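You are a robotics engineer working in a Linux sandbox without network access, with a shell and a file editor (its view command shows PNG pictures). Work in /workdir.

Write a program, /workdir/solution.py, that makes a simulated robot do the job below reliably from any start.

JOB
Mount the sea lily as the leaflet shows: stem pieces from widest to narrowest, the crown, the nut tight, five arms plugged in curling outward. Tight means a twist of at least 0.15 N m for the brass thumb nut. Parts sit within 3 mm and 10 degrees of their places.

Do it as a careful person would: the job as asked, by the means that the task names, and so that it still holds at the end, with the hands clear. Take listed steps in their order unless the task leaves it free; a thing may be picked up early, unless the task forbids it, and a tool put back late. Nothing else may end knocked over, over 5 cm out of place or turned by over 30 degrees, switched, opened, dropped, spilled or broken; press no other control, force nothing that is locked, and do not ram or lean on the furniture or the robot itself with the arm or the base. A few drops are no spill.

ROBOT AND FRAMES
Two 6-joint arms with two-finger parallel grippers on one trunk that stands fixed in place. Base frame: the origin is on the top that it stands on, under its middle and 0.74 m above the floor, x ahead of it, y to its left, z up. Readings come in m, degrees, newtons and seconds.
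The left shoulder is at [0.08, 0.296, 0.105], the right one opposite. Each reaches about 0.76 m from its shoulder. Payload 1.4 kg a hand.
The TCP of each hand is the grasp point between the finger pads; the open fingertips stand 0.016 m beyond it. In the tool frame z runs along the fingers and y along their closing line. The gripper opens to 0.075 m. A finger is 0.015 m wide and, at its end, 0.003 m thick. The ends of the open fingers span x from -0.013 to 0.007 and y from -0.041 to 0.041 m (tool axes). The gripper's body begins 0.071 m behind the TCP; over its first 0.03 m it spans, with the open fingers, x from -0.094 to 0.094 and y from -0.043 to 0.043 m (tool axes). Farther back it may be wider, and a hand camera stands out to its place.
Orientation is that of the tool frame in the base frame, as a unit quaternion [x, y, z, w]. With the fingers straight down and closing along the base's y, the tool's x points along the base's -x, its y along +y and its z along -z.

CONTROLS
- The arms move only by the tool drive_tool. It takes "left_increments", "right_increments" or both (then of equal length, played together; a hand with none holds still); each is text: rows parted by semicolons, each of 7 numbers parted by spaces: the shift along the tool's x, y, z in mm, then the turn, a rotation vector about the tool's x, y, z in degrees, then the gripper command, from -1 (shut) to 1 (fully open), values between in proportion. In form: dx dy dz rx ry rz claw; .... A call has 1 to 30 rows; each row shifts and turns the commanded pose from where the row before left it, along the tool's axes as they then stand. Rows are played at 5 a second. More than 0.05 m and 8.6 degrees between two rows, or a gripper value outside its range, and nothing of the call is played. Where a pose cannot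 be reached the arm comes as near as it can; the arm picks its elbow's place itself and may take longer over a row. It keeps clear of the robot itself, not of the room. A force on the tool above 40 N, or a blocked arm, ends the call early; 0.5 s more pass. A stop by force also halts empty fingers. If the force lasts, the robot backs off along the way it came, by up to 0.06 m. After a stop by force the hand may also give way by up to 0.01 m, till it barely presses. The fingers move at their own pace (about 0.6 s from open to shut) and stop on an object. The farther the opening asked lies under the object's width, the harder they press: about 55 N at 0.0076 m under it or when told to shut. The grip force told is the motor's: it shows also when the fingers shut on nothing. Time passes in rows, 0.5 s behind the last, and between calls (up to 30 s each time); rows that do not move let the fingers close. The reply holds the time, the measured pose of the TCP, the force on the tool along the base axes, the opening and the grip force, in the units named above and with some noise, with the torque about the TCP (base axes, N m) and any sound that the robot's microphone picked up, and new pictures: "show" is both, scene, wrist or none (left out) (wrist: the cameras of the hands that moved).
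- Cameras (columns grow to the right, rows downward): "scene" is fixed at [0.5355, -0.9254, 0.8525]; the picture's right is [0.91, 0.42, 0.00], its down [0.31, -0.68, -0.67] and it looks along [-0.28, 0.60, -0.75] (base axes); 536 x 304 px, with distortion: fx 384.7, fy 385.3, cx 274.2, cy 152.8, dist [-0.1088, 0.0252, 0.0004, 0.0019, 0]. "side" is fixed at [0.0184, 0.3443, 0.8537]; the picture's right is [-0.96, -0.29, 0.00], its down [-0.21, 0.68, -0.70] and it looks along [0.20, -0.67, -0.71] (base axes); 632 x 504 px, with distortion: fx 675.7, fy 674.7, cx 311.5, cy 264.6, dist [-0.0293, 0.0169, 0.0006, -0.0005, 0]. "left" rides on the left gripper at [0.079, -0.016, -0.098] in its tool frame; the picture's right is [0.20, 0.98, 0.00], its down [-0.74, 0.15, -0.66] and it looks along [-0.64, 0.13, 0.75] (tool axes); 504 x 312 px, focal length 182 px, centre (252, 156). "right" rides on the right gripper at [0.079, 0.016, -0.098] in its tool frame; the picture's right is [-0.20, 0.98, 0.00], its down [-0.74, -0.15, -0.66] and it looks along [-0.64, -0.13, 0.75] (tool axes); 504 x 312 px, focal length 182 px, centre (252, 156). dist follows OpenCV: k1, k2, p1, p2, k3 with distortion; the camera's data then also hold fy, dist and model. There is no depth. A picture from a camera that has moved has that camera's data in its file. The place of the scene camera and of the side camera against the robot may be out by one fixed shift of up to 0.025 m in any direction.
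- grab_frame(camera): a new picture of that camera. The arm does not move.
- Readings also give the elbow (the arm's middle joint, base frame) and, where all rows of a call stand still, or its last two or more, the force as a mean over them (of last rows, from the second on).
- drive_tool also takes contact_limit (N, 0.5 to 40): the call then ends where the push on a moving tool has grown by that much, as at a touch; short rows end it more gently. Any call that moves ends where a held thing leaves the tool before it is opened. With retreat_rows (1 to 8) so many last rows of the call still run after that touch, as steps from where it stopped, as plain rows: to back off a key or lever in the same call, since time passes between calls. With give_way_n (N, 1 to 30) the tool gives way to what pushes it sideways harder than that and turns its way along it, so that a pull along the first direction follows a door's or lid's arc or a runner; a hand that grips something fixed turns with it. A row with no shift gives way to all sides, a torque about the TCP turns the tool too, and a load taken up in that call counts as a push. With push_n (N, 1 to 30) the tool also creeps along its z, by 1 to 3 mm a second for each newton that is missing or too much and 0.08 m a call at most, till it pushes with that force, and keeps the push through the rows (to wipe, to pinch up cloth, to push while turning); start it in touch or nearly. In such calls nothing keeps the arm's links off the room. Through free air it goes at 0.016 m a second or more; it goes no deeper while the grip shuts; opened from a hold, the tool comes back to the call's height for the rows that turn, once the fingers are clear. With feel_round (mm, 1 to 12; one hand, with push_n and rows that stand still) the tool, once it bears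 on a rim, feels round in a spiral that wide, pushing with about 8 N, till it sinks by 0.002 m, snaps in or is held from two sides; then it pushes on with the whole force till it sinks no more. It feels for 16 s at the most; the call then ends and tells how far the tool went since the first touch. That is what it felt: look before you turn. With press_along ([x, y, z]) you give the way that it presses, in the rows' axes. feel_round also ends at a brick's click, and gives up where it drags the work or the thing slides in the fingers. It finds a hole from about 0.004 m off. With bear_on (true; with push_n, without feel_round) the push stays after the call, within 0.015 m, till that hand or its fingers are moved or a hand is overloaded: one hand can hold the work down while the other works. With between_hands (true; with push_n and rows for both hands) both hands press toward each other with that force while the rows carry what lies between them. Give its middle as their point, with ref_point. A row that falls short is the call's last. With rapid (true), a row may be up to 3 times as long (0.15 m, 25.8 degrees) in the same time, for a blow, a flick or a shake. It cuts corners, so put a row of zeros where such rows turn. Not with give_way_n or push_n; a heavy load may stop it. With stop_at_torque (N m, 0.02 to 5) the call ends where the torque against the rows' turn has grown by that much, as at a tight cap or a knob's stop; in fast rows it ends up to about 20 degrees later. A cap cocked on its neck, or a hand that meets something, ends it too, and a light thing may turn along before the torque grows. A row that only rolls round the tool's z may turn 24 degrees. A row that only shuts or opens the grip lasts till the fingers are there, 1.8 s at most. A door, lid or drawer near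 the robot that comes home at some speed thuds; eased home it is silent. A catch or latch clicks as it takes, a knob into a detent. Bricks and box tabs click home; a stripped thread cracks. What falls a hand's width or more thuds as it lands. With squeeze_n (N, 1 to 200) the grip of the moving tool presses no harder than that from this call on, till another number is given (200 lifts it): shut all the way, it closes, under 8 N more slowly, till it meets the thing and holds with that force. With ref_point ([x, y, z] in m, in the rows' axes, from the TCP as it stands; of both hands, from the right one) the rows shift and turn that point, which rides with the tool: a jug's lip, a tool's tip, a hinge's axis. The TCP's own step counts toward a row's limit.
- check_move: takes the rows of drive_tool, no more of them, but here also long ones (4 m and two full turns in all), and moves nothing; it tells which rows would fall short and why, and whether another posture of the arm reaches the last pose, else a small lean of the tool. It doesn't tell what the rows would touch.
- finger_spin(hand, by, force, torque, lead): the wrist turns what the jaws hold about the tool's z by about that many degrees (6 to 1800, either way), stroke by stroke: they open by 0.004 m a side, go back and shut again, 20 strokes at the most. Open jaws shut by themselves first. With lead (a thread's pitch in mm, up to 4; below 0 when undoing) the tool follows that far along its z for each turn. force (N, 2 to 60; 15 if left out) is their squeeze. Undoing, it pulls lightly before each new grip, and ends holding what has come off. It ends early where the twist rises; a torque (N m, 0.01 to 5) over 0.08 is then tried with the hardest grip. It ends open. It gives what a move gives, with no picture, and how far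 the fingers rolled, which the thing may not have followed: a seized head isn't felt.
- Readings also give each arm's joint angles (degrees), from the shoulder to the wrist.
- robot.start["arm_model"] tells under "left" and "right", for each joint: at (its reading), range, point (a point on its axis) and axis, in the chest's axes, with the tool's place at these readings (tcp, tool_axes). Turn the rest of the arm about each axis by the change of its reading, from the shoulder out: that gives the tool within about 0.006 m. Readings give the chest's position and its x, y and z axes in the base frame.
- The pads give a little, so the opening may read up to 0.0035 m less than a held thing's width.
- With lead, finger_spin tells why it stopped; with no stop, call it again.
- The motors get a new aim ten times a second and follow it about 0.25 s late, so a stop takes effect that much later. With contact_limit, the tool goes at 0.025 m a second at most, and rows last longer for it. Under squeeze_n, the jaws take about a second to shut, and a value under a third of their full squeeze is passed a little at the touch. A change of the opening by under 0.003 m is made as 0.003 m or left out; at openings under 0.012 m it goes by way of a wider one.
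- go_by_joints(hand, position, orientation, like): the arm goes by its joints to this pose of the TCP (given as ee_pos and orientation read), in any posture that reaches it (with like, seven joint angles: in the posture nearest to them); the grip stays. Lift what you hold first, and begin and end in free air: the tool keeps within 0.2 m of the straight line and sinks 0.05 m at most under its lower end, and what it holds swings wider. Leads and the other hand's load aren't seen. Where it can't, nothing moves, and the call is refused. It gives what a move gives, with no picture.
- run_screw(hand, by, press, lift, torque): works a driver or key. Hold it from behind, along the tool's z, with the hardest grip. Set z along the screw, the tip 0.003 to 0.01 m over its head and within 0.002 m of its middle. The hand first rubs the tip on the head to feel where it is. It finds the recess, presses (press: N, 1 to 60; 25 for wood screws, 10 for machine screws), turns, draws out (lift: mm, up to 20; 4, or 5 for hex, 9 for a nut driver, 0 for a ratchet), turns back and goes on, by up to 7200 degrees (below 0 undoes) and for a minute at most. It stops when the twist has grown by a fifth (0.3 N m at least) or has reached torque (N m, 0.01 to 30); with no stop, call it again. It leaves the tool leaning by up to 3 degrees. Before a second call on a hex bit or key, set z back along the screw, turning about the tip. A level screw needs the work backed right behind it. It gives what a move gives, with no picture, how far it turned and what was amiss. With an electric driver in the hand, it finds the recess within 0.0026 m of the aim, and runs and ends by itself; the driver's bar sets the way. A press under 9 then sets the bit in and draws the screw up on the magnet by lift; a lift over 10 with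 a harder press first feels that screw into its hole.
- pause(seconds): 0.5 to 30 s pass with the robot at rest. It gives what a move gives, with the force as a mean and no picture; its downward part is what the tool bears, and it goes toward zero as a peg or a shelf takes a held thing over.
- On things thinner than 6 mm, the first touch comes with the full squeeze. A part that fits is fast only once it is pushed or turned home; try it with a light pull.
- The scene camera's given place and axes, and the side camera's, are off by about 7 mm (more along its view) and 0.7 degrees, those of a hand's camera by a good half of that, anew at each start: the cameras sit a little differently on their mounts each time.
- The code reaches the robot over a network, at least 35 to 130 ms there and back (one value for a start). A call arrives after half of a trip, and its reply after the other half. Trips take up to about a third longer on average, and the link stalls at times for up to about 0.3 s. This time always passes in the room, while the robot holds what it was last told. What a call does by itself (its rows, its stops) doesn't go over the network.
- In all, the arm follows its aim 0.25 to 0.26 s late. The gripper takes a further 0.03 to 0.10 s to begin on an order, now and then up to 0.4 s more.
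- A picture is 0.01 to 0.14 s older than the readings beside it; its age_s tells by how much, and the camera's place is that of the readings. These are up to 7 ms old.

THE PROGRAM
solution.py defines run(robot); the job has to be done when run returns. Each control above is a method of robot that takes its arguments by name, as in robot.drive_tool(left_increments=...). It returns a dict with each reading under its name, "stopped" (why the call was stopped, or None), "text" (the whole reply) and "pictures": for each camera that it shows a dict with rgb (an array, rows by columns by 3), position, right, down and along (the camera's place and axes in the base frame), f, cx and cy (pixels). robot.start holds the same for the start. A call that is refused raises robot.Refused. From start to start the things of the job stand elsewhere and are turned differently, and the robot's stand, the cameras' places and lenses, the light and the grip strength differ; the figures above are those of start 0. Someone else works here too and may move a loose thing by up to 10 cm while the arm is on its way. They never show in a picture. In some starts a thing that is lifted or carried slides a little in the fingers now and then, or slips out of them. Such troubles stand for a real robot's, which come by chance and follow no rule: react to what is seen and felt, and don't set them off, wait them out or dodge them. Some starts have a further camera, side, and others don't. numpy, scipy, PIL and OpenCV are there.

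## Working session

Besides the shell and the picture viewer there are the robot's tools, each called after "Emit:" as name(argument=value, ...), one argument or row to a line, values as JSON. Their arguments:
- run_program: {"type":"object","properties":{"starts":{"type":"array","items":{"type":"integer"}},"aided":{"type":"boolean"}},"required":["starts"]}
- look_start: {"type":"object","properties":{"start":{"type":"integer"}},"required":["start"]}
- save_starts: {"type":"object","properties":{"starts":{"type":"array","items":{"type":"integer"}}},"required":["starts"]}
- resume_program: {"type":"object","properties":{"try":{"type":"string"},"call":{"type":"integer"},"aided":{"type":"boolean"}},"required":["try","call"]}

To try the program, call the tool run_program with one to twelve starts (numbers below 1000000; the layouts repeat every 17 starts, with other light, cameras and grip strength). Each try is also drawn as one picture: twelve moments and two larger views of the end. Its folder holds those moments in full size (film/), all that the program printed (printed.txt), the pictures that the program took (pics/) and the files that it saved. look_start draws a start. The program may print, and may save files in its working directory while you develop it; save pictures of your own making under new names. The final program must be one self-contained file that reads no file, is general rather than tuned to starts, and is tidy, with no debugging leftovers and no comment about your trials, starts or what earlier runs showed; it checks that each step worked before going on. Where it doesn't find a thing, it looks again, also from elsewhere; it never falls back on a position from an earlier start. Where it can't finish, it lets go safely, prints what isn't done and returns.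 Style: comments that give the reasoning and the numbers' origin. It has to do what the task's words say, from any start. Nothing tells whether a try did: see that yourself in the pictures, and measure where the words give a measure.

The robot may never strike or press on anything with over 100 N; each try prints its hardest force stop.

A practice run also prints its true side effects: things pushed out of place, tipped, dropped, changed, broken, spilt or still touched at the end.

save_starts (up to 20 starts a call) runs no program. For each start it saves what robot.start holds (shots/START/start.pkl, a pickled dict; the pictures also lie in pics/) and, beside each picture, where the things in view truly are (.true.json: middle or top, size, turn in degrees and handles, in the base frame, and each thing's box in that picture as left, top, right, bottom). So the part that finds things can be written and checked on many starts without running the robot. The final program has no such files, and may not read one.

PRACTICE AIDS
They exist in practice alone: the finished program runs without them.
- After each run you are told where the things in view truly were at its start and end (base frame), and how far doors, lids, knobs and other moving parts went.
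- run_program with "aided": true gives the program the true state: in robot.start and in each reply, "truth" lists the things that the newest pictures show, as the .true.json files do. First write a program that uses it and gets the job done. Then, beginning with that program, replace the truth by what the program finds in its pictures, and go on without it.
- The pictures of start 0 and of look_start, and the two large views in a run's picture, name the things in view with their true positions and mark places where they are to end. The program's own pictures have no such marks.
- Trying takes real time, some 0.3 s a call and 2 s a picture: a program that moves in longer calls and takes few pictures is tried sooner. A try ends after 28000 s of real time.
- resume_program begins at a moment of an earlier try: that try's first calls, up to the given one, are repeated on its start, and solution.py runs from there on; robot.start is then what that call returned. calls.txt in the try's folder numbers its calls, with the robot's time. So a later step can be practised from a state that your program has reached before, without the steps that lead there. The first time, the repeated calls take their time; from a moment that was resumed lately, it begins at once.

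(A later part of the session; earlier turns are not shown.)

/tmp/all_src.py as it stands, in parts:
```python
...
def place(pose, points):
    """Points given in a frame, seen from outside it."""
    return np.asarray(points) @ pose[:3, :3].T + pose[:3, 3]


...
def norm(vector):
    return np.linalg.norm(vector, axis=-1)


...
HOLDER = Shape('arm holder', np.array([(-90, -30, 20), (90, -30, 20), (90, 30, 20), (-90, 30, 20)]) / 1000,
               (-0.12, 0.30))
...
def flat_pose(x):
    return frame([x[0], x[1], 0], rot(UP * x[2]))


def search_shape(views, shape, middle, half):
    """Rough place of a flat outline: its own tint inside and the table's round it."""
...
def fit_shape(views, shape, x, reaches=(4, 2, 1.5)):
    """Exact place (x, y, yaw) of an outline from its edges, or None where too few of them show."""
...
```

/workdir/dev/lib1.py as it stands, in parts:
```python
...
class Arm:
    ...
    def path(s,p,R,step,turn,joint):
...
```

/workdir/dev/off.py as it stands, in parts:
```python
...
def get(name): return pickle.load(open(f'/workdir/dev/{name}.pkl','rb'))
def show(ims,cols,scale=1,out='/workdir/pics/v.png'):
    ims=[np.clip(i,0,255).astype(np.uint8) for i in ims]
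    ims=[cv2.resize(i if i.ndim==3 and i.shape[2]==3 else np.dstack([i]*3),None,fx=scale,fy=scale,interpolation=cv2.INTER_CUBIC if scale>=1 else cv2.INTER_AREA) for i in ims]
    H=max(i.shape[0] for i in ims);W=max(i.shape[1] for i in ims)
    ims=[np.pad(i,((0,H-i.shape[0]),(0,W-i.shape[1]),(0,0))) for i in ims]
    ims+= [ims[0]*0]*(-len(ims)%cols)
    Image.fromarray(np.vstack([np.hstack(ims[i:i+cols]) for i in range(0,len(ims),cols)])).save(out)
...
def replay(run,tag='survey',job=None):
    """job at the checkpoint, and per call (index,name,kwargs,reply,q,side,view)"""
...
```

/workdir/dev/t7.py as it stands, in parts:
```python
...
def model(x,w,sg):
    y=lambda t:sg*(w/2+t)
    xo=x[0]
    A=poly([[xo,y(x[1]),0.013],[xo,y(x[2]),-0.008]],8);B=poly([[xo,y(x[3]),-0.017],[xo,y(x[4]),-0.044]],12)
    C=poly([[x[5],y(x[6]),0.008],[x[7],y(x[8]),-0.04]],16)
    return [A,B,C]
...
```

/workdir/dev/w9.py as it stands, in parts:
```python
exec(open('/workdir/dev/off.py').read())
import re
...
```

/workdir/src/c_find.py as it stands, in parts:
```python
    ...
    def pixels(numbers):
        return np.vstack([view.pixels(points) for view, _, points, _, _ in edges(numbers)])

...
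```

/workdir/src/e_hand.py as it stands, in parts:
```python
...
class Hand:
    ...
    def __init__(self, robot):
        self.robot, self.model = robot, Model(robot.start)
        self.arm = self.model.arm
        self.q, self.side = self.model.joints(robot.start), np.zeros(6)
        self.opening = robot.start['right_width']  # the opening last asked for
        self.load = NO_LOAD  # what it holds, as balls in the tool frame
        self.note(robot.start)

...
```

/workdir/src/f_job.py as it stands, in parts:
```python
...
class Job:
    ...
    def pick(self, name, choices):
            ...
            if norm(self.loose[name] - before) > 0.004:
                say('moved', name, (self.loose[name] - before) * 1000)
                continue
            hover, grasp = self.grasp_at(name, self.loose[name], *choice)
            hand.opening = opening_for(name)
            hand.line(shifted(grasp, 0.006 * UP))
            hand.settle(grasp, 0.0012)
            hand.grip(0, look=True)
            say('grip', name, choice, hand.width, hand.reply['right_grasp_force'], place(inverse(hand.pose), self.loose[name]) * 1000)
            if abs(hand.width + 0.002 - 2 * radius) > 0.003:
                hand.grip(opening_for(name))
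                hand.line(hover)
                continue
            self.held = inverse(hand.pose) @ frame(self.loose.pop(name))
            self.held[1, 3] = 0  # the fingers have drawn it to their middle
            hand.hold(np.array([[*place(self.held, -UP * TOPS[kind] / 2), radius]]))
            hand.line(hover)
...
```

```bash
cd /workdir && cat src/h_arms.py dev/harness.py dev/x8.py dev/x9.py dev/mk.sh dev/off.py dev/lay.py
```

```text
    # ---- the arms

    def stand_of(self, hole, holder=None):
        """The frame of the arm in a hole of the holder. Its peg has play, so it leans toward its curl."""
        pose = flat_pose(self.holder if holder is None else holder)
        return pose @ frame([0.034 * (hole - 2), 0, 0.02], yawed(90) @ rot([0, np.radians(2.3), 0]))

    def socket_of(self, k):
        """The frame of an arm seated in a socket of the crown."""
        turn = np.degrees(self.crown[2]) + 72 * k
        return frame(np.r_[self.crown[:2], CROWN_TOP] + SOCKET_OUT * heading(turn), yawed(turn))

    def arm_grasp(self, stand, swing, lean):
        """A grasp on the stalk from behind the curl, `swing` degrees round from straight behind it."""
        low, high = place(stand, ARM[[6, 7], :3])
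        turn = bearing(stand[:3, 0]) - swing
        tip = -np.arctan2(heading(turn + 90) @ (high - low), (high - low)[2])  # lays the pads along the stalk
        axes = rot(heading(turn) * tip) @ facing(turn, lean)
        return frame(0.8 * low + 0.2 * high - 0.005 * axes[:, 2], axes)

    def clear(self, poses, opening, blocks, margin=0.004, room=3):
        """Whether the empty hand can take these poses."""
        for pose in poses:
            q = self.hand.joints_for(pose, room=room)
            if q is None or clearance(self.hand.balls(q, opening, NO_LOAD) + [0, 0, margin, 0], blocks + RAISED * margin) < margin:
                return False
        return True

    def arm_poses(self, grasp):
        return [shifted(grasp, -0.04 * grasp[:3, 2]), grasp, shifted(grasp, 0.035 * UP)]

    def choose_grasp(self, hole, swings, holder=None, room=3):
        for swing in swings:
            for lean in (42, 47, 37, 52) if abs(swing) < 10 else (55, 60):
                grasp = self.arm_grasp(self.stand_of(hole, holder), swing, lean)
                if self.clear(self.arm_poses(grasp), ARM_OPENING, self.blocks(but=['holder']), room=room):
                    return swing, lean
        return None

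    def look_at_holder(self):
        self.hand.opening = 0.075
        middle = np.r_[self.holder[:2], 0.02]
        views = [self.look_at(middle, 0.25, twists) for twists in ((50, 40, 30, 20), (10, 0, -10, 20))]
        before = self.holder
        self.holder = find_shape(views, HOLDER, middle, 0.13)
        self.holder[2] = before[2] + wrap(self.holder[2] - before[2], np.pi)
        say('holder', (self.holder - before) * 1000)

    def move_holder(self, goals, wanted=lambda goal: True):
        """Slides the holder over the table, by its near end, to the first of the goals that will do."""
        hand, start = self.hand, flat_pose(self.holder)
        others = self.blocks(but=['holder'])
        arms = np.vstack([others] + [balls_as_blocks(arm_balls(self.stand_of(hole))) for hole in self.waiting])
        grips = [start @ frame([along, 0, low_grip(facing(0, lean))], facing(0, lean))
                 for along in (-0.05, -0.07, -0.083) for lean in (15, 25, 33)]
        grips = [g for g in grips if self.clear([g, shifted(g, -0.04 * g[:3, 2])], 0.075, arms)]
        outline = np.array([(x, y, 0.02, 0) for x in np.linspace(-0.09, 0.09, 9) for y in (-0.03, 0.04)])
        for goal in goals if grips else ():
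            stops = [flat_pose(x) for x in np.linspace(self.holder, goal, 7)]
            room = [clearance(np.c_[place(s, outline[:, :3]), outline[:, 3]], others) for s in stops]
            if min(room) < min(0.012, room[0] - 0.001) or not wanted(goal):
                continue
            grip = next((g for g in grips if self.clear([s @ inverse(start) @ g for s in stops], 0.075, others)), None)
            if grip is not None:
                break
        else:
            return False
        say('drag', self.holder, goal, place(inverse(start), grip[:3, 3]), grip[2, 2])
        hand.opening = 0.075
        hand.travel(shifted(grip, -0.04 * grip[:3, 2]), self.blocks())
        hand.line(grip, 0.01)
        hand.settle(grip, 0.0015)
        hand.grip(0, look=True)
        say('grip holder', hand.width)
        held, first = inverse(start) @ hand.pose, self.holder
        steps = int(max(norm(goal[:2] - first[:2]) / 0.008, abs(goal[2] - first[2]) / 0.05)) + 1
        self.wring(lambda k: shifted(flat_pose(first + (goal - first) * k / steps) @ held, 0.002 * UP), 0, steps, 1)
        hand.settle(flat_pose(goal) @ held, 0.002, look=True)
        say('dragged', hand.width, hand.force, truth(self, 'holder'))
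        self.holder = np.array(goal)
        hand.release(0.075)
        hand.line(shifted(hand.pose, -0.04 * hand.pose[:3, 2]))
        return True

    def draw_holder_near(self):
        moves = [(x, y, np.radians(a)) for x in np.arange(-0.22, 0.01, 0.02) for y in np.arange(-0.1, 0.07, 0.02)
                 for a in range(-60, 21, 10)]
        goals = [self.holder + move for move in sorted(moves, key=lambda m: norm(np.multiply(m, [1, 2, 0.15])))]
        ends = {max(self.waiting), min(self.waiting)}
        return self.move_holder(goals, lambda goal: all(self.choose_grasp(hole, [0], goal, 7) for hole in ends))

    def look_at_crown(self):
        self.hand.opening = ARM_OPENING
        view = self.look_at(self.rod + CROWN_TOP * UP, 0.18, (0, 10, -10, 20), (42, 46, 50, 54))
        free = [k for k in range(5) if k not in self.plugged]
        if not free:
            return
        crown, share = fit_crown(view, self.rod + CROWN_TOP * UP, None if self.crown is None else self.crown[2], free)
        say('crown', (crown[:2] - self.base[:2]) * 1000, np.degrees(crown[2]), share, truth(self, 'crown'))
        self.crown = crown

    def twist_of(self, k):
        return wrap(bearing(self.socket_of(k)[:3, 0]) - bearing(self.rod - self.foot))

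    def turn_crown(self, by):
        """Turns the crown by the arm that the hand has just plugged in."""
        hand, middle = self.hand, np.r_[self.crown[:2], 0]
        start = hand.pose
        self.wring(lambda turn: frame(middle, yawed(turn)) @ frame(-middle) @ start, 0, by, 3, look=True)
        say('turned', by, hand.force, hand.reply['right_wrist_torque'], truth(self, 'crown'), truth(self, 'nut'), truth(self, 'base'))
        self.crown = self.crown + [0, 0, np.radians(wrap(bearing(hand.pose[:3, 1]) - bearing(start[:3, 1])))]

    def ready_socket(self):
        """A free socket that points away from the robot, since only there can an arm be held from behind."""
        self.look_at_crown()
        return min((k for k in range(5) if k not in self.plugged), key=lambda k: abs(self.twist_of(k) - 8))

    def take_arm(self, hole, swing, lean):
        hand = self.hand
        hand.opening = ARM_OPENING
        view = hand.travel(self.arm_poses(self.arm_grasp(self.stand_of(hole), swing, lean))[0], self.blocks(), look=True)
        holder = fit_shape([view], HOLDER, self.holder)
        say('near holder', None if holder is None else (holder - self.holder) * 1000)
        self.holder = self.holder if holder is None else holder
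        stand = self.stand_of(hole)
        _, grasp, lifted = self.arm_poses(self.arm_grasp(stand, swing, lean))
        hand.line(grasp, 0.008)
        hand.settle(grasp, 0.0006, look=True)
        hand.grip(0, look=True)
        holder = fit_shape([hand.view], HOLDER, self.holder)
        self.held = inverse(hand.pose) @ stand
        say('grip arm', hole, swing, lean, hand.width, self.held[:3, 3] * 1000, None if holder is None else (inverse(hand.pose) @ self.stand_of(hole, holder))[:3, 3] * 1000)
        self.held[1, 3] = (inverse(grasp) @ stand)[1, 3]
        self.waiting.remove(hole)
        hand.hold(arm_balls(self.held))
        hand.line(shifted(hand.pose, 0.016 * stand[:3, 2]), 0.003, shake=0.5)
        hand.line(lifted, 0.01, look=True)

    def plug(self, k):
        hand, socket = self.hand, self.socket_of(k)

        def at(up):
            return shifted(socket, (0.012 + up) * UP) @ inverse(self.held)

        view = hand.travel(at(0.025), self.blocks(), look=True)
        say('over crown', hand.width, self.twist_of(k))
        hand.line(at(0.004), 0.008)
        hand.settle(at(0.003), 0.0006, look=True)
        tip = place(self.held, -0.012 * UP)
        if not hand.feed(tip, socket[:3, 3] + 0.003 * UP, CROWN_TOP - 0.007, 0.0005):
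            raise Trouble('an arm does not go into its socket')
        hand.line(shifted(hand.model.tool(hand.aim, hand.side), -0.009 * UP), 0.002, onward=True, shake=0.6, look=True)
        say('in', (place(hand.pose, tip) - socket[:3, 3]) * 1000, hand.force)
        hand.line(shifted(hand.model.tool(hand.aim, hand.side), 0.004 * UP), onward=True)
        self.plugged.append(k)
        if len(self.plugged) < 5:
            self.turn_crown(-36 - self.twist_of(k))
        else:
            self.turn_crown(wrap(np.degrees(self.base[2] - self.crown[2]) - 90 + self.twist_of(k), 72) - self.twist_of(k))
        hand.release(ARM_OPENING)
        hand.line(shifted(hand.pose, 0.03 * UP - 0.03 * hand.pose[:3, 2]), 0.008, look=True)

    def plug_arms(self):
        self.look_at_holder()
        home = self.holder.copy()
        while self.waiting:
            hole = self.waiting[0]
            choice = self.choose_grasp(hole, (0, 5))
            if choice is None and self.draw_holder_near():
                self.look_at_holder()
                continue
            choice = choice or self.choose_grasp(hole, (10, 15, 20, 25, 30))
            if choice is None:
                raise Trouble('an arm is out of reach')
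            k = self.ready_socket()
            self.take_arm(hole, *choice)
            self.plug(k)
            save(self, 'arm%d' % len(self.plugged))
        if norm(home - self.holder) > 0.005:
            self.move_holder([home])
        self.look_at_crown()

import pickle as _pk, traceback as _tb
np.set_printoptions(precision=2,suppress=True,linewidth=220)
class _Log:
    def __init__(s,robot): s.r=robot;s.start=robot.start;s.Refused=robot.Refused;s.log=[('start',{},dict(robot.start))];s.t=0
    def __getattr__(s,n):
        f=getattr(s.r,n)
        def g(**k):
            r=f(**k);s.log.append((n,k,dict(r)));s.t=r.get('time',s.t)
            ex=[l for l in r['text'].split('\n') if not l.startswith(('stops so far','left_','right_','time','chest','right joints allow','left joints allow','every row'))]
            if ex and n!='check_move': say('   >>',n,{a:b for a,b in k.items() if 'incre' not in a},*[e.replace("right hand out of reach, approached as far as the arm can","OOR").replace("; the commanded pose is now the measured one","")[:130] for e in ex])
            return r
        return g
_L=None
_QUIET=globals().get("_QUIET",())
def say(*a):
    if _QUIET and str(a[0]).strip() in _QUIET:
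        open("more.txt","a").write(" ".join(map(str,("[%d]"%(len(_L.log)-1),*a)))+"\n");return
    print('[%d %.0f]'%(len(_L.log)-1,_L.t),*[('%.4g'%x if isinstance(x,float) else x) for x in a])
_run=run
def run(robot):
    global _L
    _L=_Log(robot)
    try: _run(_L)
    except Exception: print(" | ".join(l.strip() for l in _tb.format_exc().split("\n") if "File" in l or (l and l[0]!=" "))[-420:])
    finally:
        if 'REPLAY' not in globals(): _pk.dump(_L.log,open('log.pkl','wb'))

def save(job,tag):
    r=job.hand.robot;job.hand.robot=None
    _pk.dump(_flat(job),open(f'state_{tag}.pkl','wb'));job.hand.robot=r
    say('saved',tag)
def _flat(o):
    n=type(o).__name__
    if n=='View':
        d=dict(o.__dict__);d['matches']={};d['features']=None;d['rgb']=d['rgb'].astype(np.uint8);return ('@','View',d)
    if n in('Job','Hand','Model','Kinematics'): return ('@',n,{k:_flat(v) for k,v in o.__dict__.items()})
    if type(o) is list: return [_flat(v) for v in o]
    return o
def _unflat(o):
    if type(o) is tuple and len(o)==3 and isinstance(o[0],str) and o[0]=='@':
        c=globals()[o[1]];x=c.__new__(c);x.__dict__={k:_unflat(v) for k,v in o[2].items()}
        if o[1]=='View': x.rgb=x.rgb.astype(np.float32)
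        return x
    if type(o) is list: return [_unflat(v) for v in o]
    return o
def restore(robot,run,tag):
    job=_unflat(_pk.load(open(f'/workdir/runs/{run}/state_{tag}.pkl','rb')));job.hand.robot=robot
    return job
def truth(job,name):
    return [(t['centre'],t['yaw'],t['tilt']) for t in job.hand.reply.get('truth') or [] if name in t['name']]

def run(robot):
    job=Job(robot);hand=job.hand
    job.survey();say('base',job.base,'holder',job.holder,len(job.loose),len(job.easel));save(job,'survey')
    for name in PARTS:
        for t in range(3):
            try: job.mount(name);break
            except Slipped:
                say('SLIPPED',name,hand.pose[:3,3]);save(job,'slip%d'%len(robot.log));robot.pause(seconds=3)
        say('mounted',truth(job,name))
    save(job,'nut')
    job.screw_nut();save(job,'tight')
    try: job.plug_arms()
    except Slipped: say('SLIPPED arm',hand.pose[:3,3]);save(job,'slip%d'%len(robot.log));hand.look();robot.pause(seconds=3)
_QUIET=('tap','stroke','grip','down','saved','at rod','mounted','more','near holder','over crown','turned','in','grip arm','crown')

def run(robot):
    import os
    k=int(round(robot.start['time']))
    job=restore(robot,{772:'022_start1',904:'022_start3',882:'022_start4'}[min((772,904,882),key=lambda t:abs(t-k))],'tight');hand=job.hand
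    job.crown=None;job.waiting,job.plugged=list(range(5)),[]
    job.plug_arms()
_QUIET=('tap','stroke','grip','down','saved')
#!/bin/bash
cd /workdir; cat src/[a-y]_*.py $1 dev/harness.py > solution.py; python3 -c "import ast;ast.parse(open('solution.py').read())"
import os,glob,pickle,time,sys
os.environ['OMP_NUM_THREADS']='1';os.environ['OPENBLAS_NUM_THREADS']='1'
open('/tmp/all_src.py','w').write(''.join(open(f).read() for f in sorted(glob.glob('/workdir/src/[a-y]_*.py'))));exec(compile(open('/tmp/all_src.py').read(),'/tmp/all_src.py','exec'))
def say(*a): print(*a)
from PIL import Image
np.set_printoptions(precision=2,suppress=True,linewidth=190)
SET=[0,1,2,4,5,6,7,9,10,12,14,16]
def load(run):
    L=pickle.load(open(f'/workdir/runs/{run}/log.pkl','rb'))
    st=L[0]['reply'];model=Model(st);V=[];q=model.joints(st);side=np.zeros(6)
    for l in L[1:]:
        r=l['reply']
        if 'right_joint angles' not in r: continue
        q2=model.joints(r);side=np.clip(side+(q2-q)/np.radians(0.11),-1,1);q=q2
        if 'right' in r.get('pictures',{}):
            v=View(model,r,side);v.tag=l['tag'];v.truth=r.get('truth');V.append(v)
    return model,V,st
def dump(name,*o):
    pickle.dump(o,open(f'/workdir/dev/{name}.pkl','wb'))
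def get(name): return pickle.load(open(f'/workdir/dev/{name}.pkl','rb'))
def show(ims,cols,scale=1,out='/workdir/pics/v.png'):
    ims=[np.clip(i,0,255).astype(np.uint8) for i in ims]
    ims=[cv2.resize(i if i.ndim==3 and i.shape[2]==3 else np.dstack([i]*3),None,fx=scale,fy=scale,interpolation=cv2.INTER_CUBIC if scale>=1 else cv2.INTER_AREA) for i in ims]
    H=max(i.shape[0] for i in ims);W=max(i.shape[1] for i in ims)
    ims=[np.pad(i,((0,H-i.shape[0]),(0,W-i.shape[1]),(0,0))) for i in ims]
    ims+= [ims[0]*0]*(-len(ims)%cols)
    Image.fromarray(np.vstack([np.hstack(ims[i:i+cols]) for i in range(0,len(ims),cols)])).save(out)
def truths(V):
    T={}
    for v in V[::-1]:
        for t in v.truth or []: T[t['name']]=t
    return T
def gauge(V):
    """rigid map truth frame -> my frame, from the discs"""
    T=truths(V);A=[];B=[]
    for g in group_discs([d for v in V[:15] for d in find_discs(v)],0.012):
        if len(g)<2: continue
        t=min(T.values(),key=lambda t:norm(np.array(t['centre'][:2])-g[0].top[:2]))
        A.append(t['centre'][:2]);B.append(np.mean([d.top[:2] for d in g[:3]],0))
    A=np.array(A);B=np.array(B);a=A-A.mean(0);b=B-B.mean(0)
    ang=np.degrees(np.arctan2((a[:,0]*b[:,1]-a[:,1]*b[:,0]).sum(),(a*b).sum()));R=yawed(ang)
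    return frame(np.r_[B.mean(0),0]-R@np.r_[A.mean(0),0],R),ang
_h=open('/workdir/dev/harness.py').read();exec(_h[_h.index('def _flat'):_h.index('def truth(')].replace('_pk','pickle'))
def replay(run,tag='survey',job=None):
    """job at the checkpoint, and per call (index,name,kwargs,reply,q,side,view)"""
    job=job or restore(None,run,tag);m=job.hand.model
    L=pickle.load(open(f'/workdir/runs/{run}/log.pkl','rb'));q=None;side=np.zeros(6);out=[]
    for i,(n,k,r) in enumerate(L):
        if 'right_joint angles' not in r: out.append(None);continue
        q2=m.joints(r)
        if q is not None: side=np.clip(side+(q2-q)/np.radians(0.12),-1,1)
        q=q2
        out.append(dict(i=i,n=n,k=k,r=r,q=q,side=side,pose=m.tool(q,side),v=View(m,r,side) if 'right' in r.get('pictures',{}) else None))
    return job,out
def crop(v,at,h=50,w=None):
    c=v.pixels(np.array(at)) if len(at)==3 else at
    return cv2.getRectSubPix(v.rgb,(2*(w or h),2*h),(float(round(c[0]))-0.5,float(round(c[1]))-0.5))
import json,glob,numpy as np
def layout(s):
    T={}
    arms=[]
    for f in glob.glob(f'/workdir/shots/{s}/pics/*.true.json'):
        for t in json.load(open(f))['things']:
            if t['name']=='feathery arm':
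                if t['centre'] not in [a['centre'] for a in arms]: arms.append(t)
            else: T[t['name']]=t
    return T,arms
if __name__=='__main__':
  for s in range(17):
    T,arms=layout(s)
    def pr(n):
        if n not in T: return '  none  '
        c=T[n]['centre']; r=np.hypot(c[0]-.06,c[1]+.3); a=np.degrees(np.arctan2(c[1]+.3,c[0]-.06))
        return '%3.0f/%4.0f'%(r*1000,a)
    print('%2d'%s,*[pr(n) for n in ['widest stem piece','wide stem piece','middling stem piece','narrow stem piece','narrowest stem piece','sea lily crown','brass thumb nut','sea lily base','arm holder']],'by %d'%T['sea lily base']['yaw'],'curl',arms[0]['yaw'] if arms else None, len(arms),'side' if glob.glob(f'shots/{s}/pics/*side.png') else '',sep='|')
```

View /workdir/start0/pics/000_side.png

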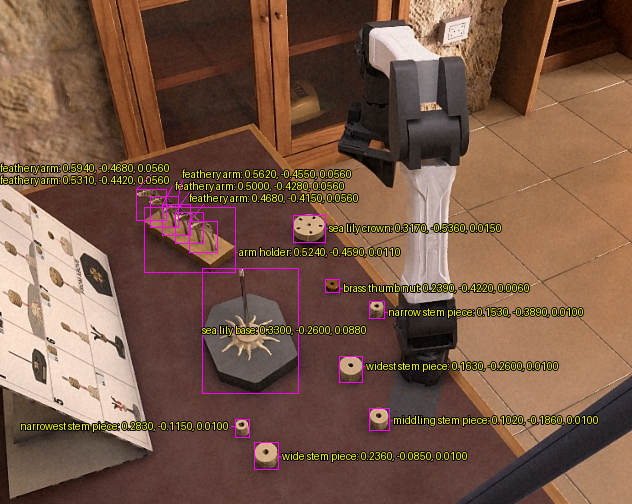

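```bash
cd /workdir && python3 dev/lay.py; for s in 7 13 12; do echo == $s; cat runs/024_start$s/printed.txt | cut -c1-220 | tail -22; grep -E "saved|crown|grip arm|near holder|^\[[0-9]+\] in|over crown|turned" runs/024_start$s/more.txt | cut -c1-230 | tail -22; done
```

```text
 0|110/  21|278/  51|121/  70|129/ -44|290/  40|349/ -43|217/ -34|273/   8|490/ -19|by -54|curl|67.0|5|side
 1|200/  22|259/  54|143/  57|195/  51|313/  30|377/ -38|273/ -27|298/  -1|482/ -21|by -45|curl|53.0|5|side
 2|174/ -21| 94/  29|124/  73|131/ -42|255/  44|384/ -38|262/ -36|301/   0|451/ -23|by -53|curl|47.0|5|side
 3|147/  19|301/  47|182/  71|152/  -8|239/  40|342/ -35|209/ -16|308/   3|521/ -19|by -60|curl|54.0|5|side
 4| 98/  14|266/  51|176/  85|195/ -23|181/  50|328/ -43|183/ -43|283/  11|472/ -19|by -32|curl|15.0|5|side
 5|112/ -25|294/  22|187/  50|267/ -39|156/   7|468/ -30|328/ -41|327/ -10|  none  |by -72|curl|75.0|5|side
 6|104/  18|232/  36|214/  70|113/ -30|239/  50|307/ -37|216/ -34|282/   9|467/ -22|by -44|curl|22.0|5|side
 7|133/  24|327/  42|217/  72|106/ -33|201/  46|407/ -31|296/ -26|309/   8|480/ -16|by -62|curl|70.0|5|side
 8|109/  13|238/  66|129/  47|158/ -13|215/  51|354/ -25|243/ -40|262/  10|494/ -15|by -37|curl|58.0|5|side
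 9|103/  43|214/  53|138/  66|139/ -28|102/ -11|250/ -45|361/ -25|264/   5|520/ -19|by -8|curl|55.0|5|side
10| 83/  27|245/  44|269/  71|210/ -31|164/  42|368/ -31|276/ -21|284/  10|525/ -14|by -64|curl|17.0|5|side
11|158/ -37|272/  37|124/  45|224/ -26|254/  47|372/ -38|299/ -29|317/   6|464/ -20|by -25|curl|23.0|5|side
12|167/ -23|339/  46|123/  68|105/   6|204/  47|416/ -29|246/ -32|309/   4|532/ -17|by -78|curl|34.0|5|side
13|126/  23|246/  63|188/  78|227/ -41|201/  29|402/ -34|233/ -27|269/   5|483/ -17|by -42|curl|73.0|5|side
14|237/ -45|269/  12|216/  49|150/ -24|267/ -20|412/ -34|295/ -32|363/  -7|556/ -18|by -31|curl|77.0|5|side
15|141/  13|157/  66|223/  56|205/ -40|218/  33|437/ -38|291/ -38|305/  -2|551/ -23|by -40|curl|9.0|5|side
16| 94/ -39|216/  66|188/  22|159/ -48|219/  33|377/ -34|212/ -21|278/  -2|472/ -22|by -39|curl|42.0|5|side
== 7
[15 41] base [ 0.35 -0.26  5.2 ] holder [ 0.5  -0.44  5.94] 7 12
[106 184]    >> drive_tool {} OOR: row 3 (row 3: the arm would meet the robot's body; short by 0.008 m and 0.0 degrees)
[139 236] moved narrowest stem piece [-47.89  47.07   0.  ]
[326 692]    >> drive_tool {'stop_at_torque': 0.2} stopped in row 12 (right hand): the torque grew by the amount asked
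Traceback (most recent call last): | File "solution.py", line 1484, in run | File "solution.py", line 1458, in run | File "solution.py", line 1428, in plug_arms | File "solution.py", line 1310, in look_at_holder | TypeEr
[15] saved survey
[164] grip crown (0, 14) 0.0571 53.6 [-1.36 -0.18 -8.16]
[201] saved nut
[332] saved tight
== 13
[15 42] base [ 0.3  -0.27  5.57] holder [ 0.49 -0.43  5.99] 7 12
[301 738]    >> drive_tool {'stop_at_torque': 0.2} stopped in row 9 (right hand): the torque grew by the amount asked
Traceback (most recent call last): | File "solution.py", line 1484, in run | File "solution.py", line 1458, in run | File "solution.py", line 1428, in plug_arms | File "solution.py", line 1310, in look_at_holder | TypeEr
[15] saved survey
[157] grip crown (0, 12) 0.0566 59.7 [-1.79  0.66 -7.97]
[176] saved nut
[307] saved tight
== 12
[15 41] base [ 0.35 -0.3   4.9 ] holder [ 0.55 -0.47  5.29] 7 12
[137 242]    >> drive_tool {} OOR: row 2 (row 2: the arm would meet the robot's body; short by 0.009 m and 0.0 degrees)
[138 242]    >> drive_tool {} OOR: row 1 (row 1: the arm would meet the robot's body; short by 0.014 m and 1.0 degrees)
[139 243]    >> drive_tool {} OOR: row 1 (row 1: the arm would meet the robot's body; short by 0.014 m and 1.0 degrees)
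[140 244]    >> drive_tool {} OOR: row 1 (row 1: the arm would meet the robot's body; short by 0.014 m and 1.0 degrees)
[141 245]    >> drive_tool {} OOR: row 1 (row 1: the arm would meet the robot's body; short by 0.012 m and 1.0 degrees)
[153 258]    >> drive_tool {} stopped in row 1 (right hand): the force on the tool passed its limit at 54 N (the readings are from after the stop)
[206 307]    >> drive_tool {} OOR: row 3 (row 3: the arm would meet the robot's body; short by 0.009 m and 0.0 degrees)
[251 381] moved narrowest stem piece [53.9  21.54  0.  ]
[469 902]    >> drive_tool {'stop_at_torque': 0.2} stopped in row 10 (right hand): the torque grew by the amount asked
[477 915] holder [-8.14 -4.97 -2.91]
[501 966]    >> drive_tool {} heard: thud
[524 1018]    >> drive_tool {} heard: thud
Traceback (most recent call last): | File "solution.py", line 1484, in run | File "solution.py", line 1458, in run | File "solution.py", line 1439, in plug_arms | File "solution.py", line 1379, in ready_socket | File "so
[15] saved survey
[302] grip crown (0, 16) 0.0565 56.5 [-1.9  -0.41 -7.54]
[342] saved nut
[475] saved tight
[478] crown [0.36 0.71] 30.951082057392448 0.9 [([0.366, -0.282, 0.151], -22.0, 0)]
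[479] near holder [-3.57 -2.29  6.74]
[486] grip arm 0 0 42 0.0056 [30.37  0.63 31.08] [32.17  0.54 29.47]
[489] over crown 0.0056 30.132011845187947
[498] in [ -0.34   0.84 -17.36] [ 0.32  0.38 -0.31]
[500] turned -66.13201184518795 [-1.63 -1.72 -2.97] [0.0, -0.01, 0.03] [([0.366, -0.282, 0.151], -22.0, 0)] [([0.366, -0.282, 0.172], -99.0, 0)] [([0.368, -0.281, 0.088], -78.0, 0)]
[502] saved arm1
[503] crown [0.06 0.71] -40.89745585228784 0.90625 [([0.366, -0.282, 0.151], -22.0, 0)]
[504] near holder [-1.23 -0.38 -6.  ]
[511] grip arm 1 0 42 0.0056 [34.32  1.07 31.34] [35.62  1.09 30.16]
[514] over crown 0.0056 30.283473935507658
[521] in [  0.27   0.24 -17.81] [ 0.05  0.1  -0.09]
[523] turned -66.28347393550766 [-0.33 -1.09 -1.51] [0.03, -0.03, 0.05] [([0.366, -0.282, 0.151], -22.0, 0)] [([0.366, -0.282, 0.172], -99.0, 0)] [([0.368, -0.281, 0.088], -78.0, 0)]
[525] saved arm2
```

```bash
cd /workdir && cat > dev/y1.py <<'E'
exec(open('/workdir/dev/off.py').read())
ims=[]
for run,first in(('024_start7',333),('024_start13',308),('024_start12',476)):
    job,C=replay(run,'tight')
    vs=[c for c in C if c and c['v'] is not None and c['i']>=first][:2]
    for c in vs:
        v=c['v'];im=v.rgb.copy()
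        P=v.pixels(place(flat_pose(job.holder),HOLDER.corners))
        cv2.polylines(im,[np.round(P*16).astype(np.int32)],True,(0,255,0),1,cv2.LINE_AA,4)
        ims.append(im)
    print(run,job.holder,search_shape([c['v'] for c in vs],HOLDER,np.r_[job.holder[:2],.02],.13),[fit_shape([c['v']],HOLDER,job.holder) for c in vs])
    print(np.degrees(job.hand.model.x[:6]),job.hand.model.x[30:33]*1000)
show(ims,2,1.5)
E
python3 dev/y1.py
```

```text
024_start7 [ 0.5  -0.44  5.94] (np.float32(0.54408044), array([ 0.51, -0.44,  2.79])) [array([ 0.5 , -0.44,  5.94]), array([ 0.5 , -0.44,  5.93])]
[ 0.   -0.12  0.08  0.56  0.49 -3.12] [ 4.33 -1.4  -2.37]
024_start13 [ 0.49 -0.43  5.99] (np.float32(0.92725635), array([ 0.5 , -0.44,  2.88])) [array([ 0.49, -0.43,  5.99]), array([ 0.49, -0.43,  5.99])]
[ 0.   -0.11  0.02  3.59 -2.85  2.23] [-4.41  0.87 -2.13]
024_start12 [ 0.55 -0.47  5.29] (np.float32(0.9363705), array([ 0.55, -0.48,  2.09])) [array([ 0.55, -0.47,  5.29]), array([ 0.55, -0.47,  5.29])]
[-0.   -0.06 -0.02  0.12  4.36 -3.63] [-3.33  0.43 -3.75]
```

View /workdir/pics/v.png

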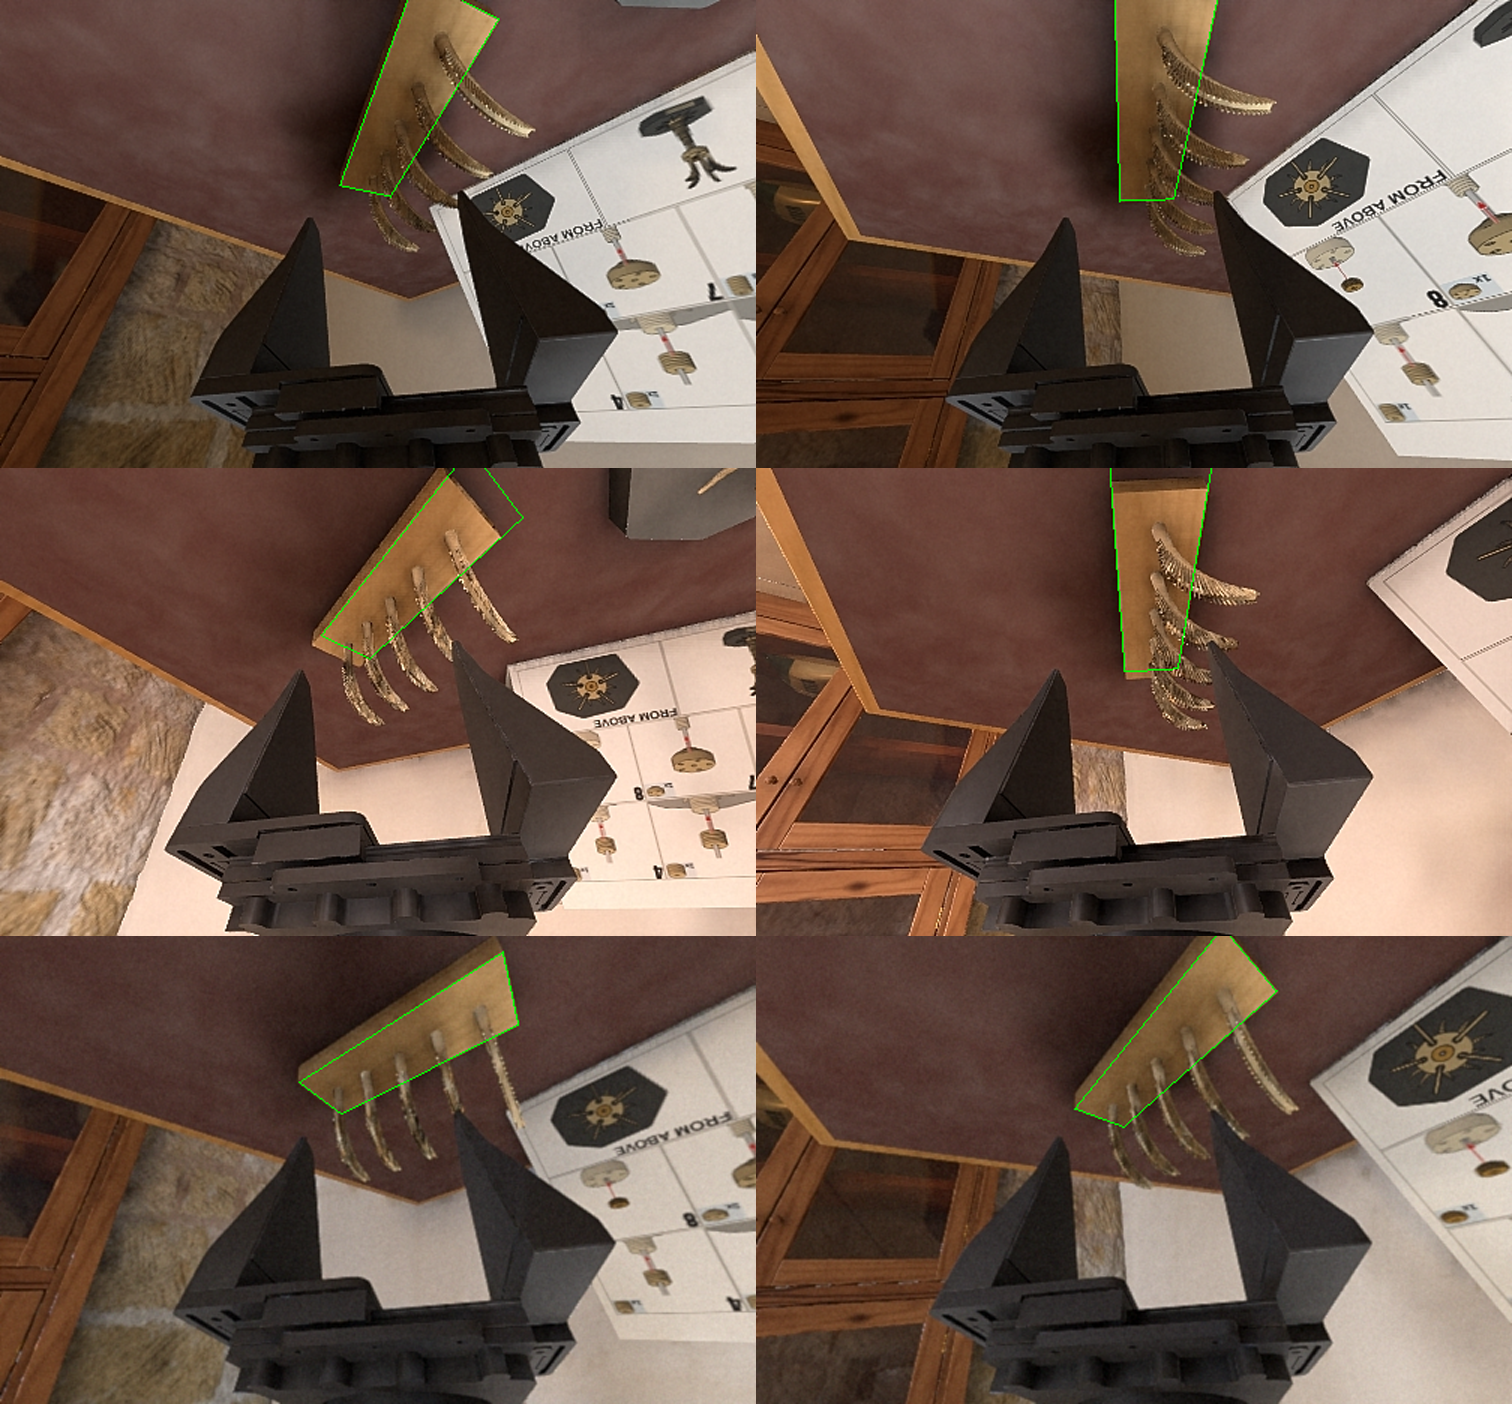

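```bash
cd /workdir && cat > dev/y2.py <<'E'
exec(open('/workdir/dev/off.py').read())
ims=[]
job,C=replay('024_start12','tight')
vs=[c for c in C if c and c['v'] is not None and 478<=c['i']<=502]
print([c['i'] for c in vs])
for c in vs[:9]:
    ims.append(c['v'].rgb[:250,100:420])
show(ims,3,1.6)
E
python3 dev/y2.py; grep -E "^\[(48|49)[0-9]\]" runs/024_start12/more.txt | cut -c1-150
```

```text
[478, 479, 485, 486, 488, 489, 495, 498, 500, 502]
[486] grip arm 0 0 42 0.0056 [30.37  0.63 31.08] [32.17  0.54 29.47]
[489] over crown 0.0056 30.132011845187947
[496]    tap 0 [0. 0.] aim -6.0 [-0.14  0.26 -5.51] [-0.1  0.2  0.1]
[497]    tap 0 [0. 0.] aim -12.0 [ -0.39   0.34 -10.61] [-0.9  1.1 -0.8]
[498] in [ -0.34   0.84 -17.36] [ 0.32  0.38 -0.31]
```

View /workdir/pics/v.png

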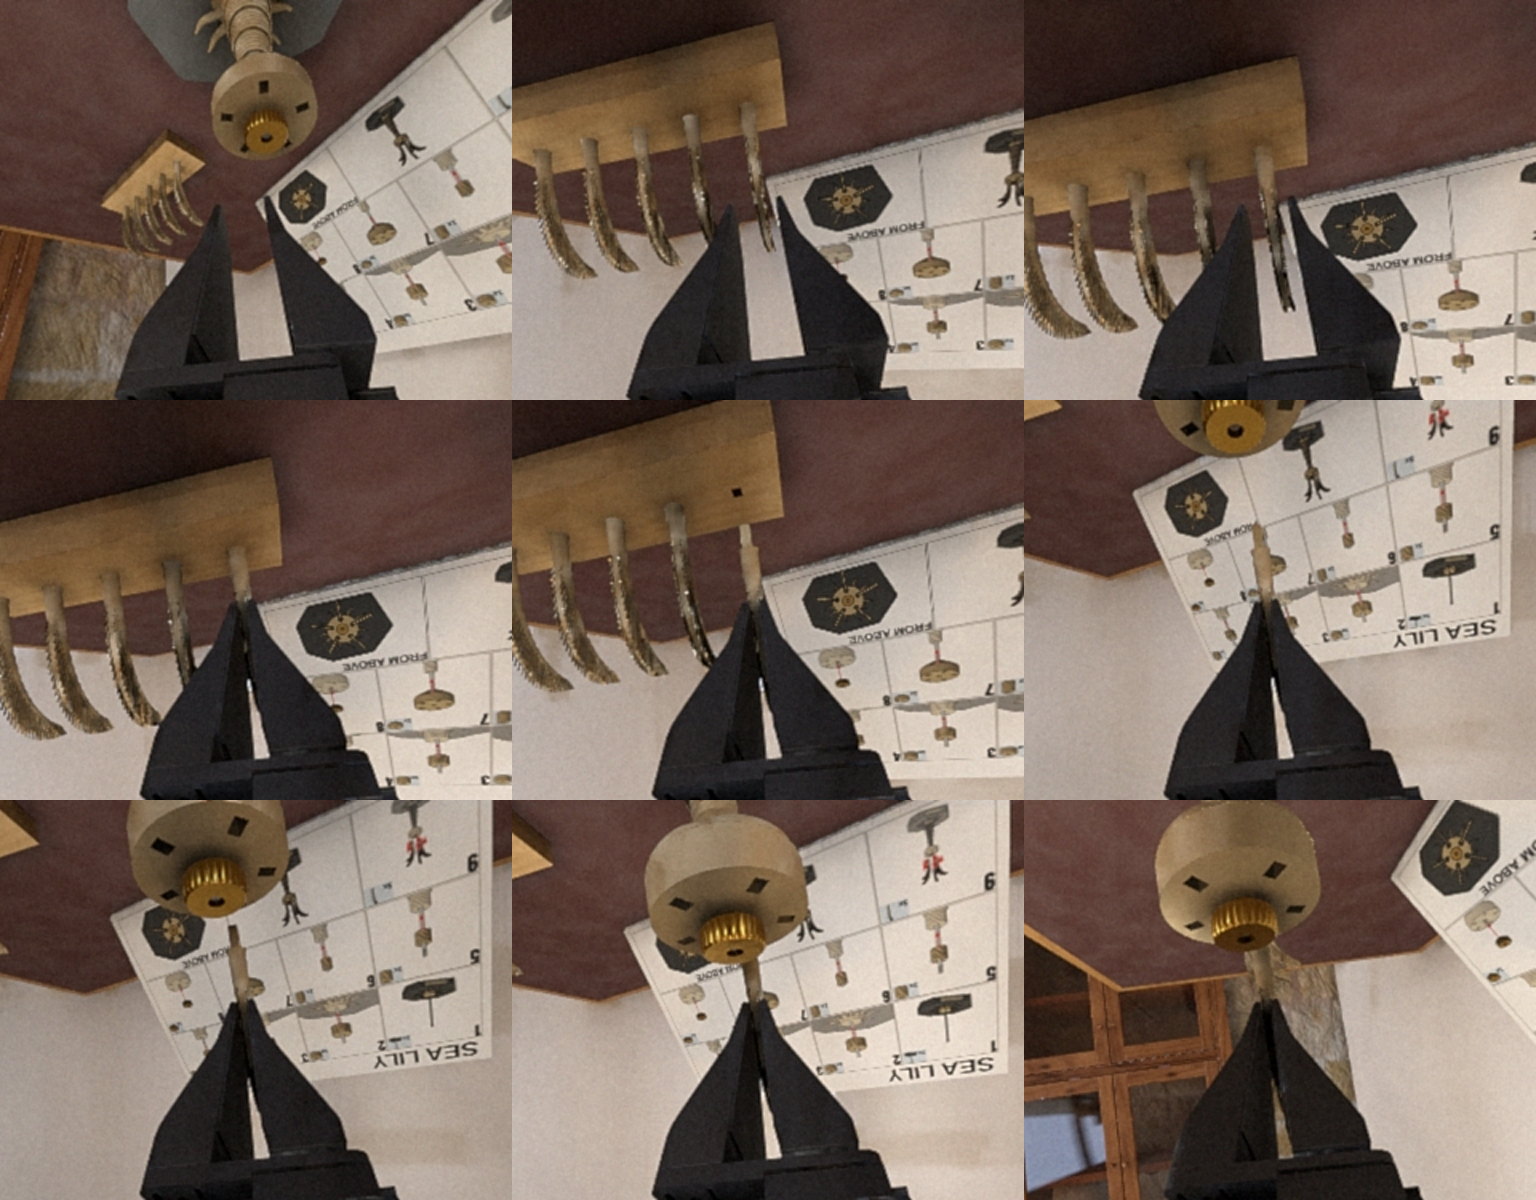

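```bash
cd /workdir && ls runs | tr '\n' ' '; cat > dev/y3.py <<'E'
exec(open('/workdir/dev/off.py').read())
import os
for run in sorted(os.listdir('/workdir/runs')):
    if not run.startswith(('022','024')) or not os.path.exists(f'/workdir/runs/{run}/state_survey.pkl'): continue
    job,C=replay(run,'survey')
    C=[c for c in C if c]
    out=[];cur=None
    for c in C:
        r=c['r'];held=r['right_grasp_force']>20 and r['right_width']>0.003
        if not held:
            if cur and len(cur)>1: out.append(cur)
            cur=None;continue
        if c['v'] is None or not r.get('truth'): continue
        t=min(r['truth'],key=lambda t:norm(np.array(t['centre'])-c['pose'][:3,3]))
        if norm(np.array(t['centre'])-c['pose'][:3,3])>0.06: continue
        cur=(cur or [])+[(c['i'],t['name'],np.array(t['centre']),t['tilt'],c['pose'],r['right_width'])]
    print(run)
    for cur in out:
        a=cur[0];s=''
        for b in cur[1:3]:
            d=(b[2]-b[4][:3,3])-b[4][:3,:3]@a[4][:3,:3].T@(a[2]-a[4][:3,3])
            s+=' | dz %.0f tilt %d dw %.1f'%(d[2]*1000,b[3],(b[5]-a[5])*1000)
        print('   ',a[0],a[1][:9],s,end=';')
    print()
E
python3 dev/y3.py
```

```text
002_start3 003_start3 004_start3 005_start0 005_start3 005_start5 005_start9 006_start3 007_start10 008_start0 008_start1 008_start10 008_start12 008_start14 008_start16 008_start2 008_start4 008_start5 008_start6 008_start7 008_start9 009_start3 009_start7 009_start9 010_start3 010_start7 011_start0 011_start10 012_start0 012_start10 013_start0 013_start10 014_start0 015_start0 016_start0 017_start0 018_start0 019_start0 020_start0 021_start0 022_start0 022_start1 022_start2 022_start3 022_start4 022_start5 023_start1 024_start10 024_start11 024_start12 024_start13 024_start6 024_start7 024_start8 024_start9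 022_start0
    24 widest st  | dz 0 tilt 0 dw 0.0;    48 wide stem  | dz 1 tilt 1 dw 0.0;    67 middling   | dz 0 tilt 0 dw 0.0;    92 narrow st  | dz 0 tilt 2 dw -0.4;    117 narrowest  | dz 1 tilt 0 dw 0.0;
022_start1
    23 widest st  | dz 1 tilt 1 dw 0.0;    41 wide stem  | dz 1 tilt 1 dw 0.0;    84 middling   | dz 0 tilt 1 dw 0.0;    99 narrow st  | dz 1 tilt 3 dw 0.0;    125 narrowest  | dz 0 tilt 1 dw 0.0;    143 sea lily   | dz -5 tilt 1 dw 0.0;    190 brass thu  | dz 0 tilt 1 dw -0.2;    318 brass thu  | dz 0 tilt 0 dw 0.0 | dz 0 tilt 0 dw 0.0;
022_start2
    24 widest st  | dz 0 tilt 1 dw 0.0;    82 wide stem  | dz 1 tilt 1 dw 0.0;    102 middling   | dz 1 tilt 0 dw 0.0;    124 narrow st  | dz 1 tilt 1 dw 0.0;    140 narrowest  | dz 1 tilt 1 dw 0.0;    156 sea lily   | dz 1 tilt 0 dw 0.0;
022_start3
    24 widest st  | dz 0 tilt 2 dw 0.0;    94 wide stem  | dz 0 tilt 0 dw 0.0;    146 middling   | dz 1 tilt 0 dw 0.0;    200 narrow st  | dz 0 tilt 0 dw 0.0;    221 narrowest  | dz 1 tilt 1 dw 0.0;    251 sea lily   | dz 0 tilt 1 dw 0.0;    268 brass thu  | dz 1 tilt 0 dw 0.0;    404 brass thu  | dz 0 tilt 0 dw 0.0 | dz 0 tilt 0 dw 0.0;
022_start4
    60 widest st  | dz -0 tilt 1 dw 0.0;    87 wide stem  | dz -0 tilt 1 dw 0.0;    136 middling   | dz -0 tilt 0 dw 0.0;    170 narrow st  | dz 0 tilt 1 dw 0.0;    199 narrowest  | dz -0 tilt 1 dw 0.0;    248 sea lily   | dz 0 tilt 2 dw 0.0;    280 brass thu  | dz 1 tilt 3 dw 0.0;    425 brass thu  | dz 0 tilt 0 dw 0.0 | dz 0 tilt 0 dw 0.0;
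022_start5

024_start10
    72 widest st  | dz 1 tilt 1 dw 0.0;    87 wide stem  | dz 1 tilt 1 dw -0.3;    104 middling   | dz 1 tilt 3 dw -0.1;    121 narrow st  | dz 1 tilt 1 dw 0.0;    138 narrowest  | dz 1 tilt 1 dw 0.0;    153 sea lily   | dz 0 tilt 1 dw 0.0;    170 brass thu  | dz -0 tilt 1 dw 0.0;
024_start11
    21 widest st  | dz 1 tilt 1 dw 0.0;    37 wide stem  | dz 1 tilt 1 dw 0.0;    56 middling   | dz 1 tilt 0 dw 0.0;    75 narrow st  | dz 1 tilt 1 dw 0.0;    99 narrowest  | dz 1 tilt 1 dw -0.1;    117 sea lily   | dz -0 tilt 0 dw 0.0;    155 brass thu  | dz 0 tilt 2 dw 0.0;    306 feathery   | dz -0 tilt 3 dw 0.0 | dz -1 tilt 1 dw 0.0;    331 feathery   | dz 1 tilt 3 dw 0.0 | dz -1 tilt 1 dw 0.0;
024_start12
    24 widest st  | dz 1 tilt 1 dw 0.0;    52 wide stem  | dz -0 tilt 3 dw 0.0;    160 middling   | dz 0 tilt 1 dw -0.2;    225 narrow st  | dz -0 tilt 1 dw 0.0;    256 narrowest  | dz -0 tilt 1 dw 0.0;    302 sea lily   | dz 0 tilt 1 dw 0.0;    340 brass thu  | dz 1 tilt 1 dw -0.2;    486 feathery   | dz 0 tilt 2 dw 0.0 | dz -1 tilt 1 dw 0.0;    511 feathery   | dz -0 tilt 3 dw 0.0 | dz -2 tilt 0 dw 0.0;
024_start13
    24 widest st  | dz -1 tilt 1 dw 0.0;    38 wide stem  | dz 1 tilt 2 dw 0.0;    92 middling   | dz 1 tilt 3 dw -0.4;    109 narrow st  | dz -0 tilt 1 dw 0.0;    140 narrowest  | dz 1 tilt 0 dw 0.0;    157 sea lily   | dz -1 tilt 3 dw 0.0;    174 brass thu  | dz -0 tilt 1 dw 0.0;
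024_start6
    63 widest st  | dz 1 tilt 1 dw 0.0;    80 wide stem  | dz 0 tilt 1 dw 0.0;    97 middling   | dz 1 tilt 1 dw 0.0;    117 narrow st  | dz 0 tilt 0 dw 0.0;    132 narrowest  | dz 1 tilt 1 dw 0.0;    149 sea lily   | dz 0 tilt 1 dw 0.0;    178 brass thu  | dz 0 tilt 1 dw 0.0;    324 feathery   | dz 0 tilt 4 dw 0.0 | dz -1 tilt 8 dw 0.0;
024_start7
    24 widest st  | dz -0 tilt 1 dw -0.1;    41 wide stem  | dz 0 tilt 1 dw -0.1;    66 middling   | dz 1 tilt 1 dw 0.0;    125 narrow st  | dz 0 tilt 3 dw -0.2;    145 narrowest  | dz 1 tilt 1 dw 0.0;    164 sea lily   | dz -1 tilt 0 dw 0.0;    199 brass thu  | dz -0 tilt 1 dw 0.0;
024_start8
    24 widest st  | dz 1 tilt 0 dw 0.0;    42 wide stem  | dz 1 tilt 1 dw 0.0;    72 middling   | dz -0 tilt 1 dw 0.0;
024_start9
    66 widest st  | dz 1 tilt 1 dw 0.0;    84 wide stem  | dz 1 tilt 1 dw 0.0;    106 middling   | dz 1 tilt 1 dw 0.0;    122 narrow st  | dz 1 tilt 1 dw 0.0;    181 narrowest  | dz 1 tilt 0 dw 0.0;    197 sea lily   | dz 1 tilt 1 dw 0.0;    213 brass thu  | dz 0 tilt 1 dw 0.0;
```

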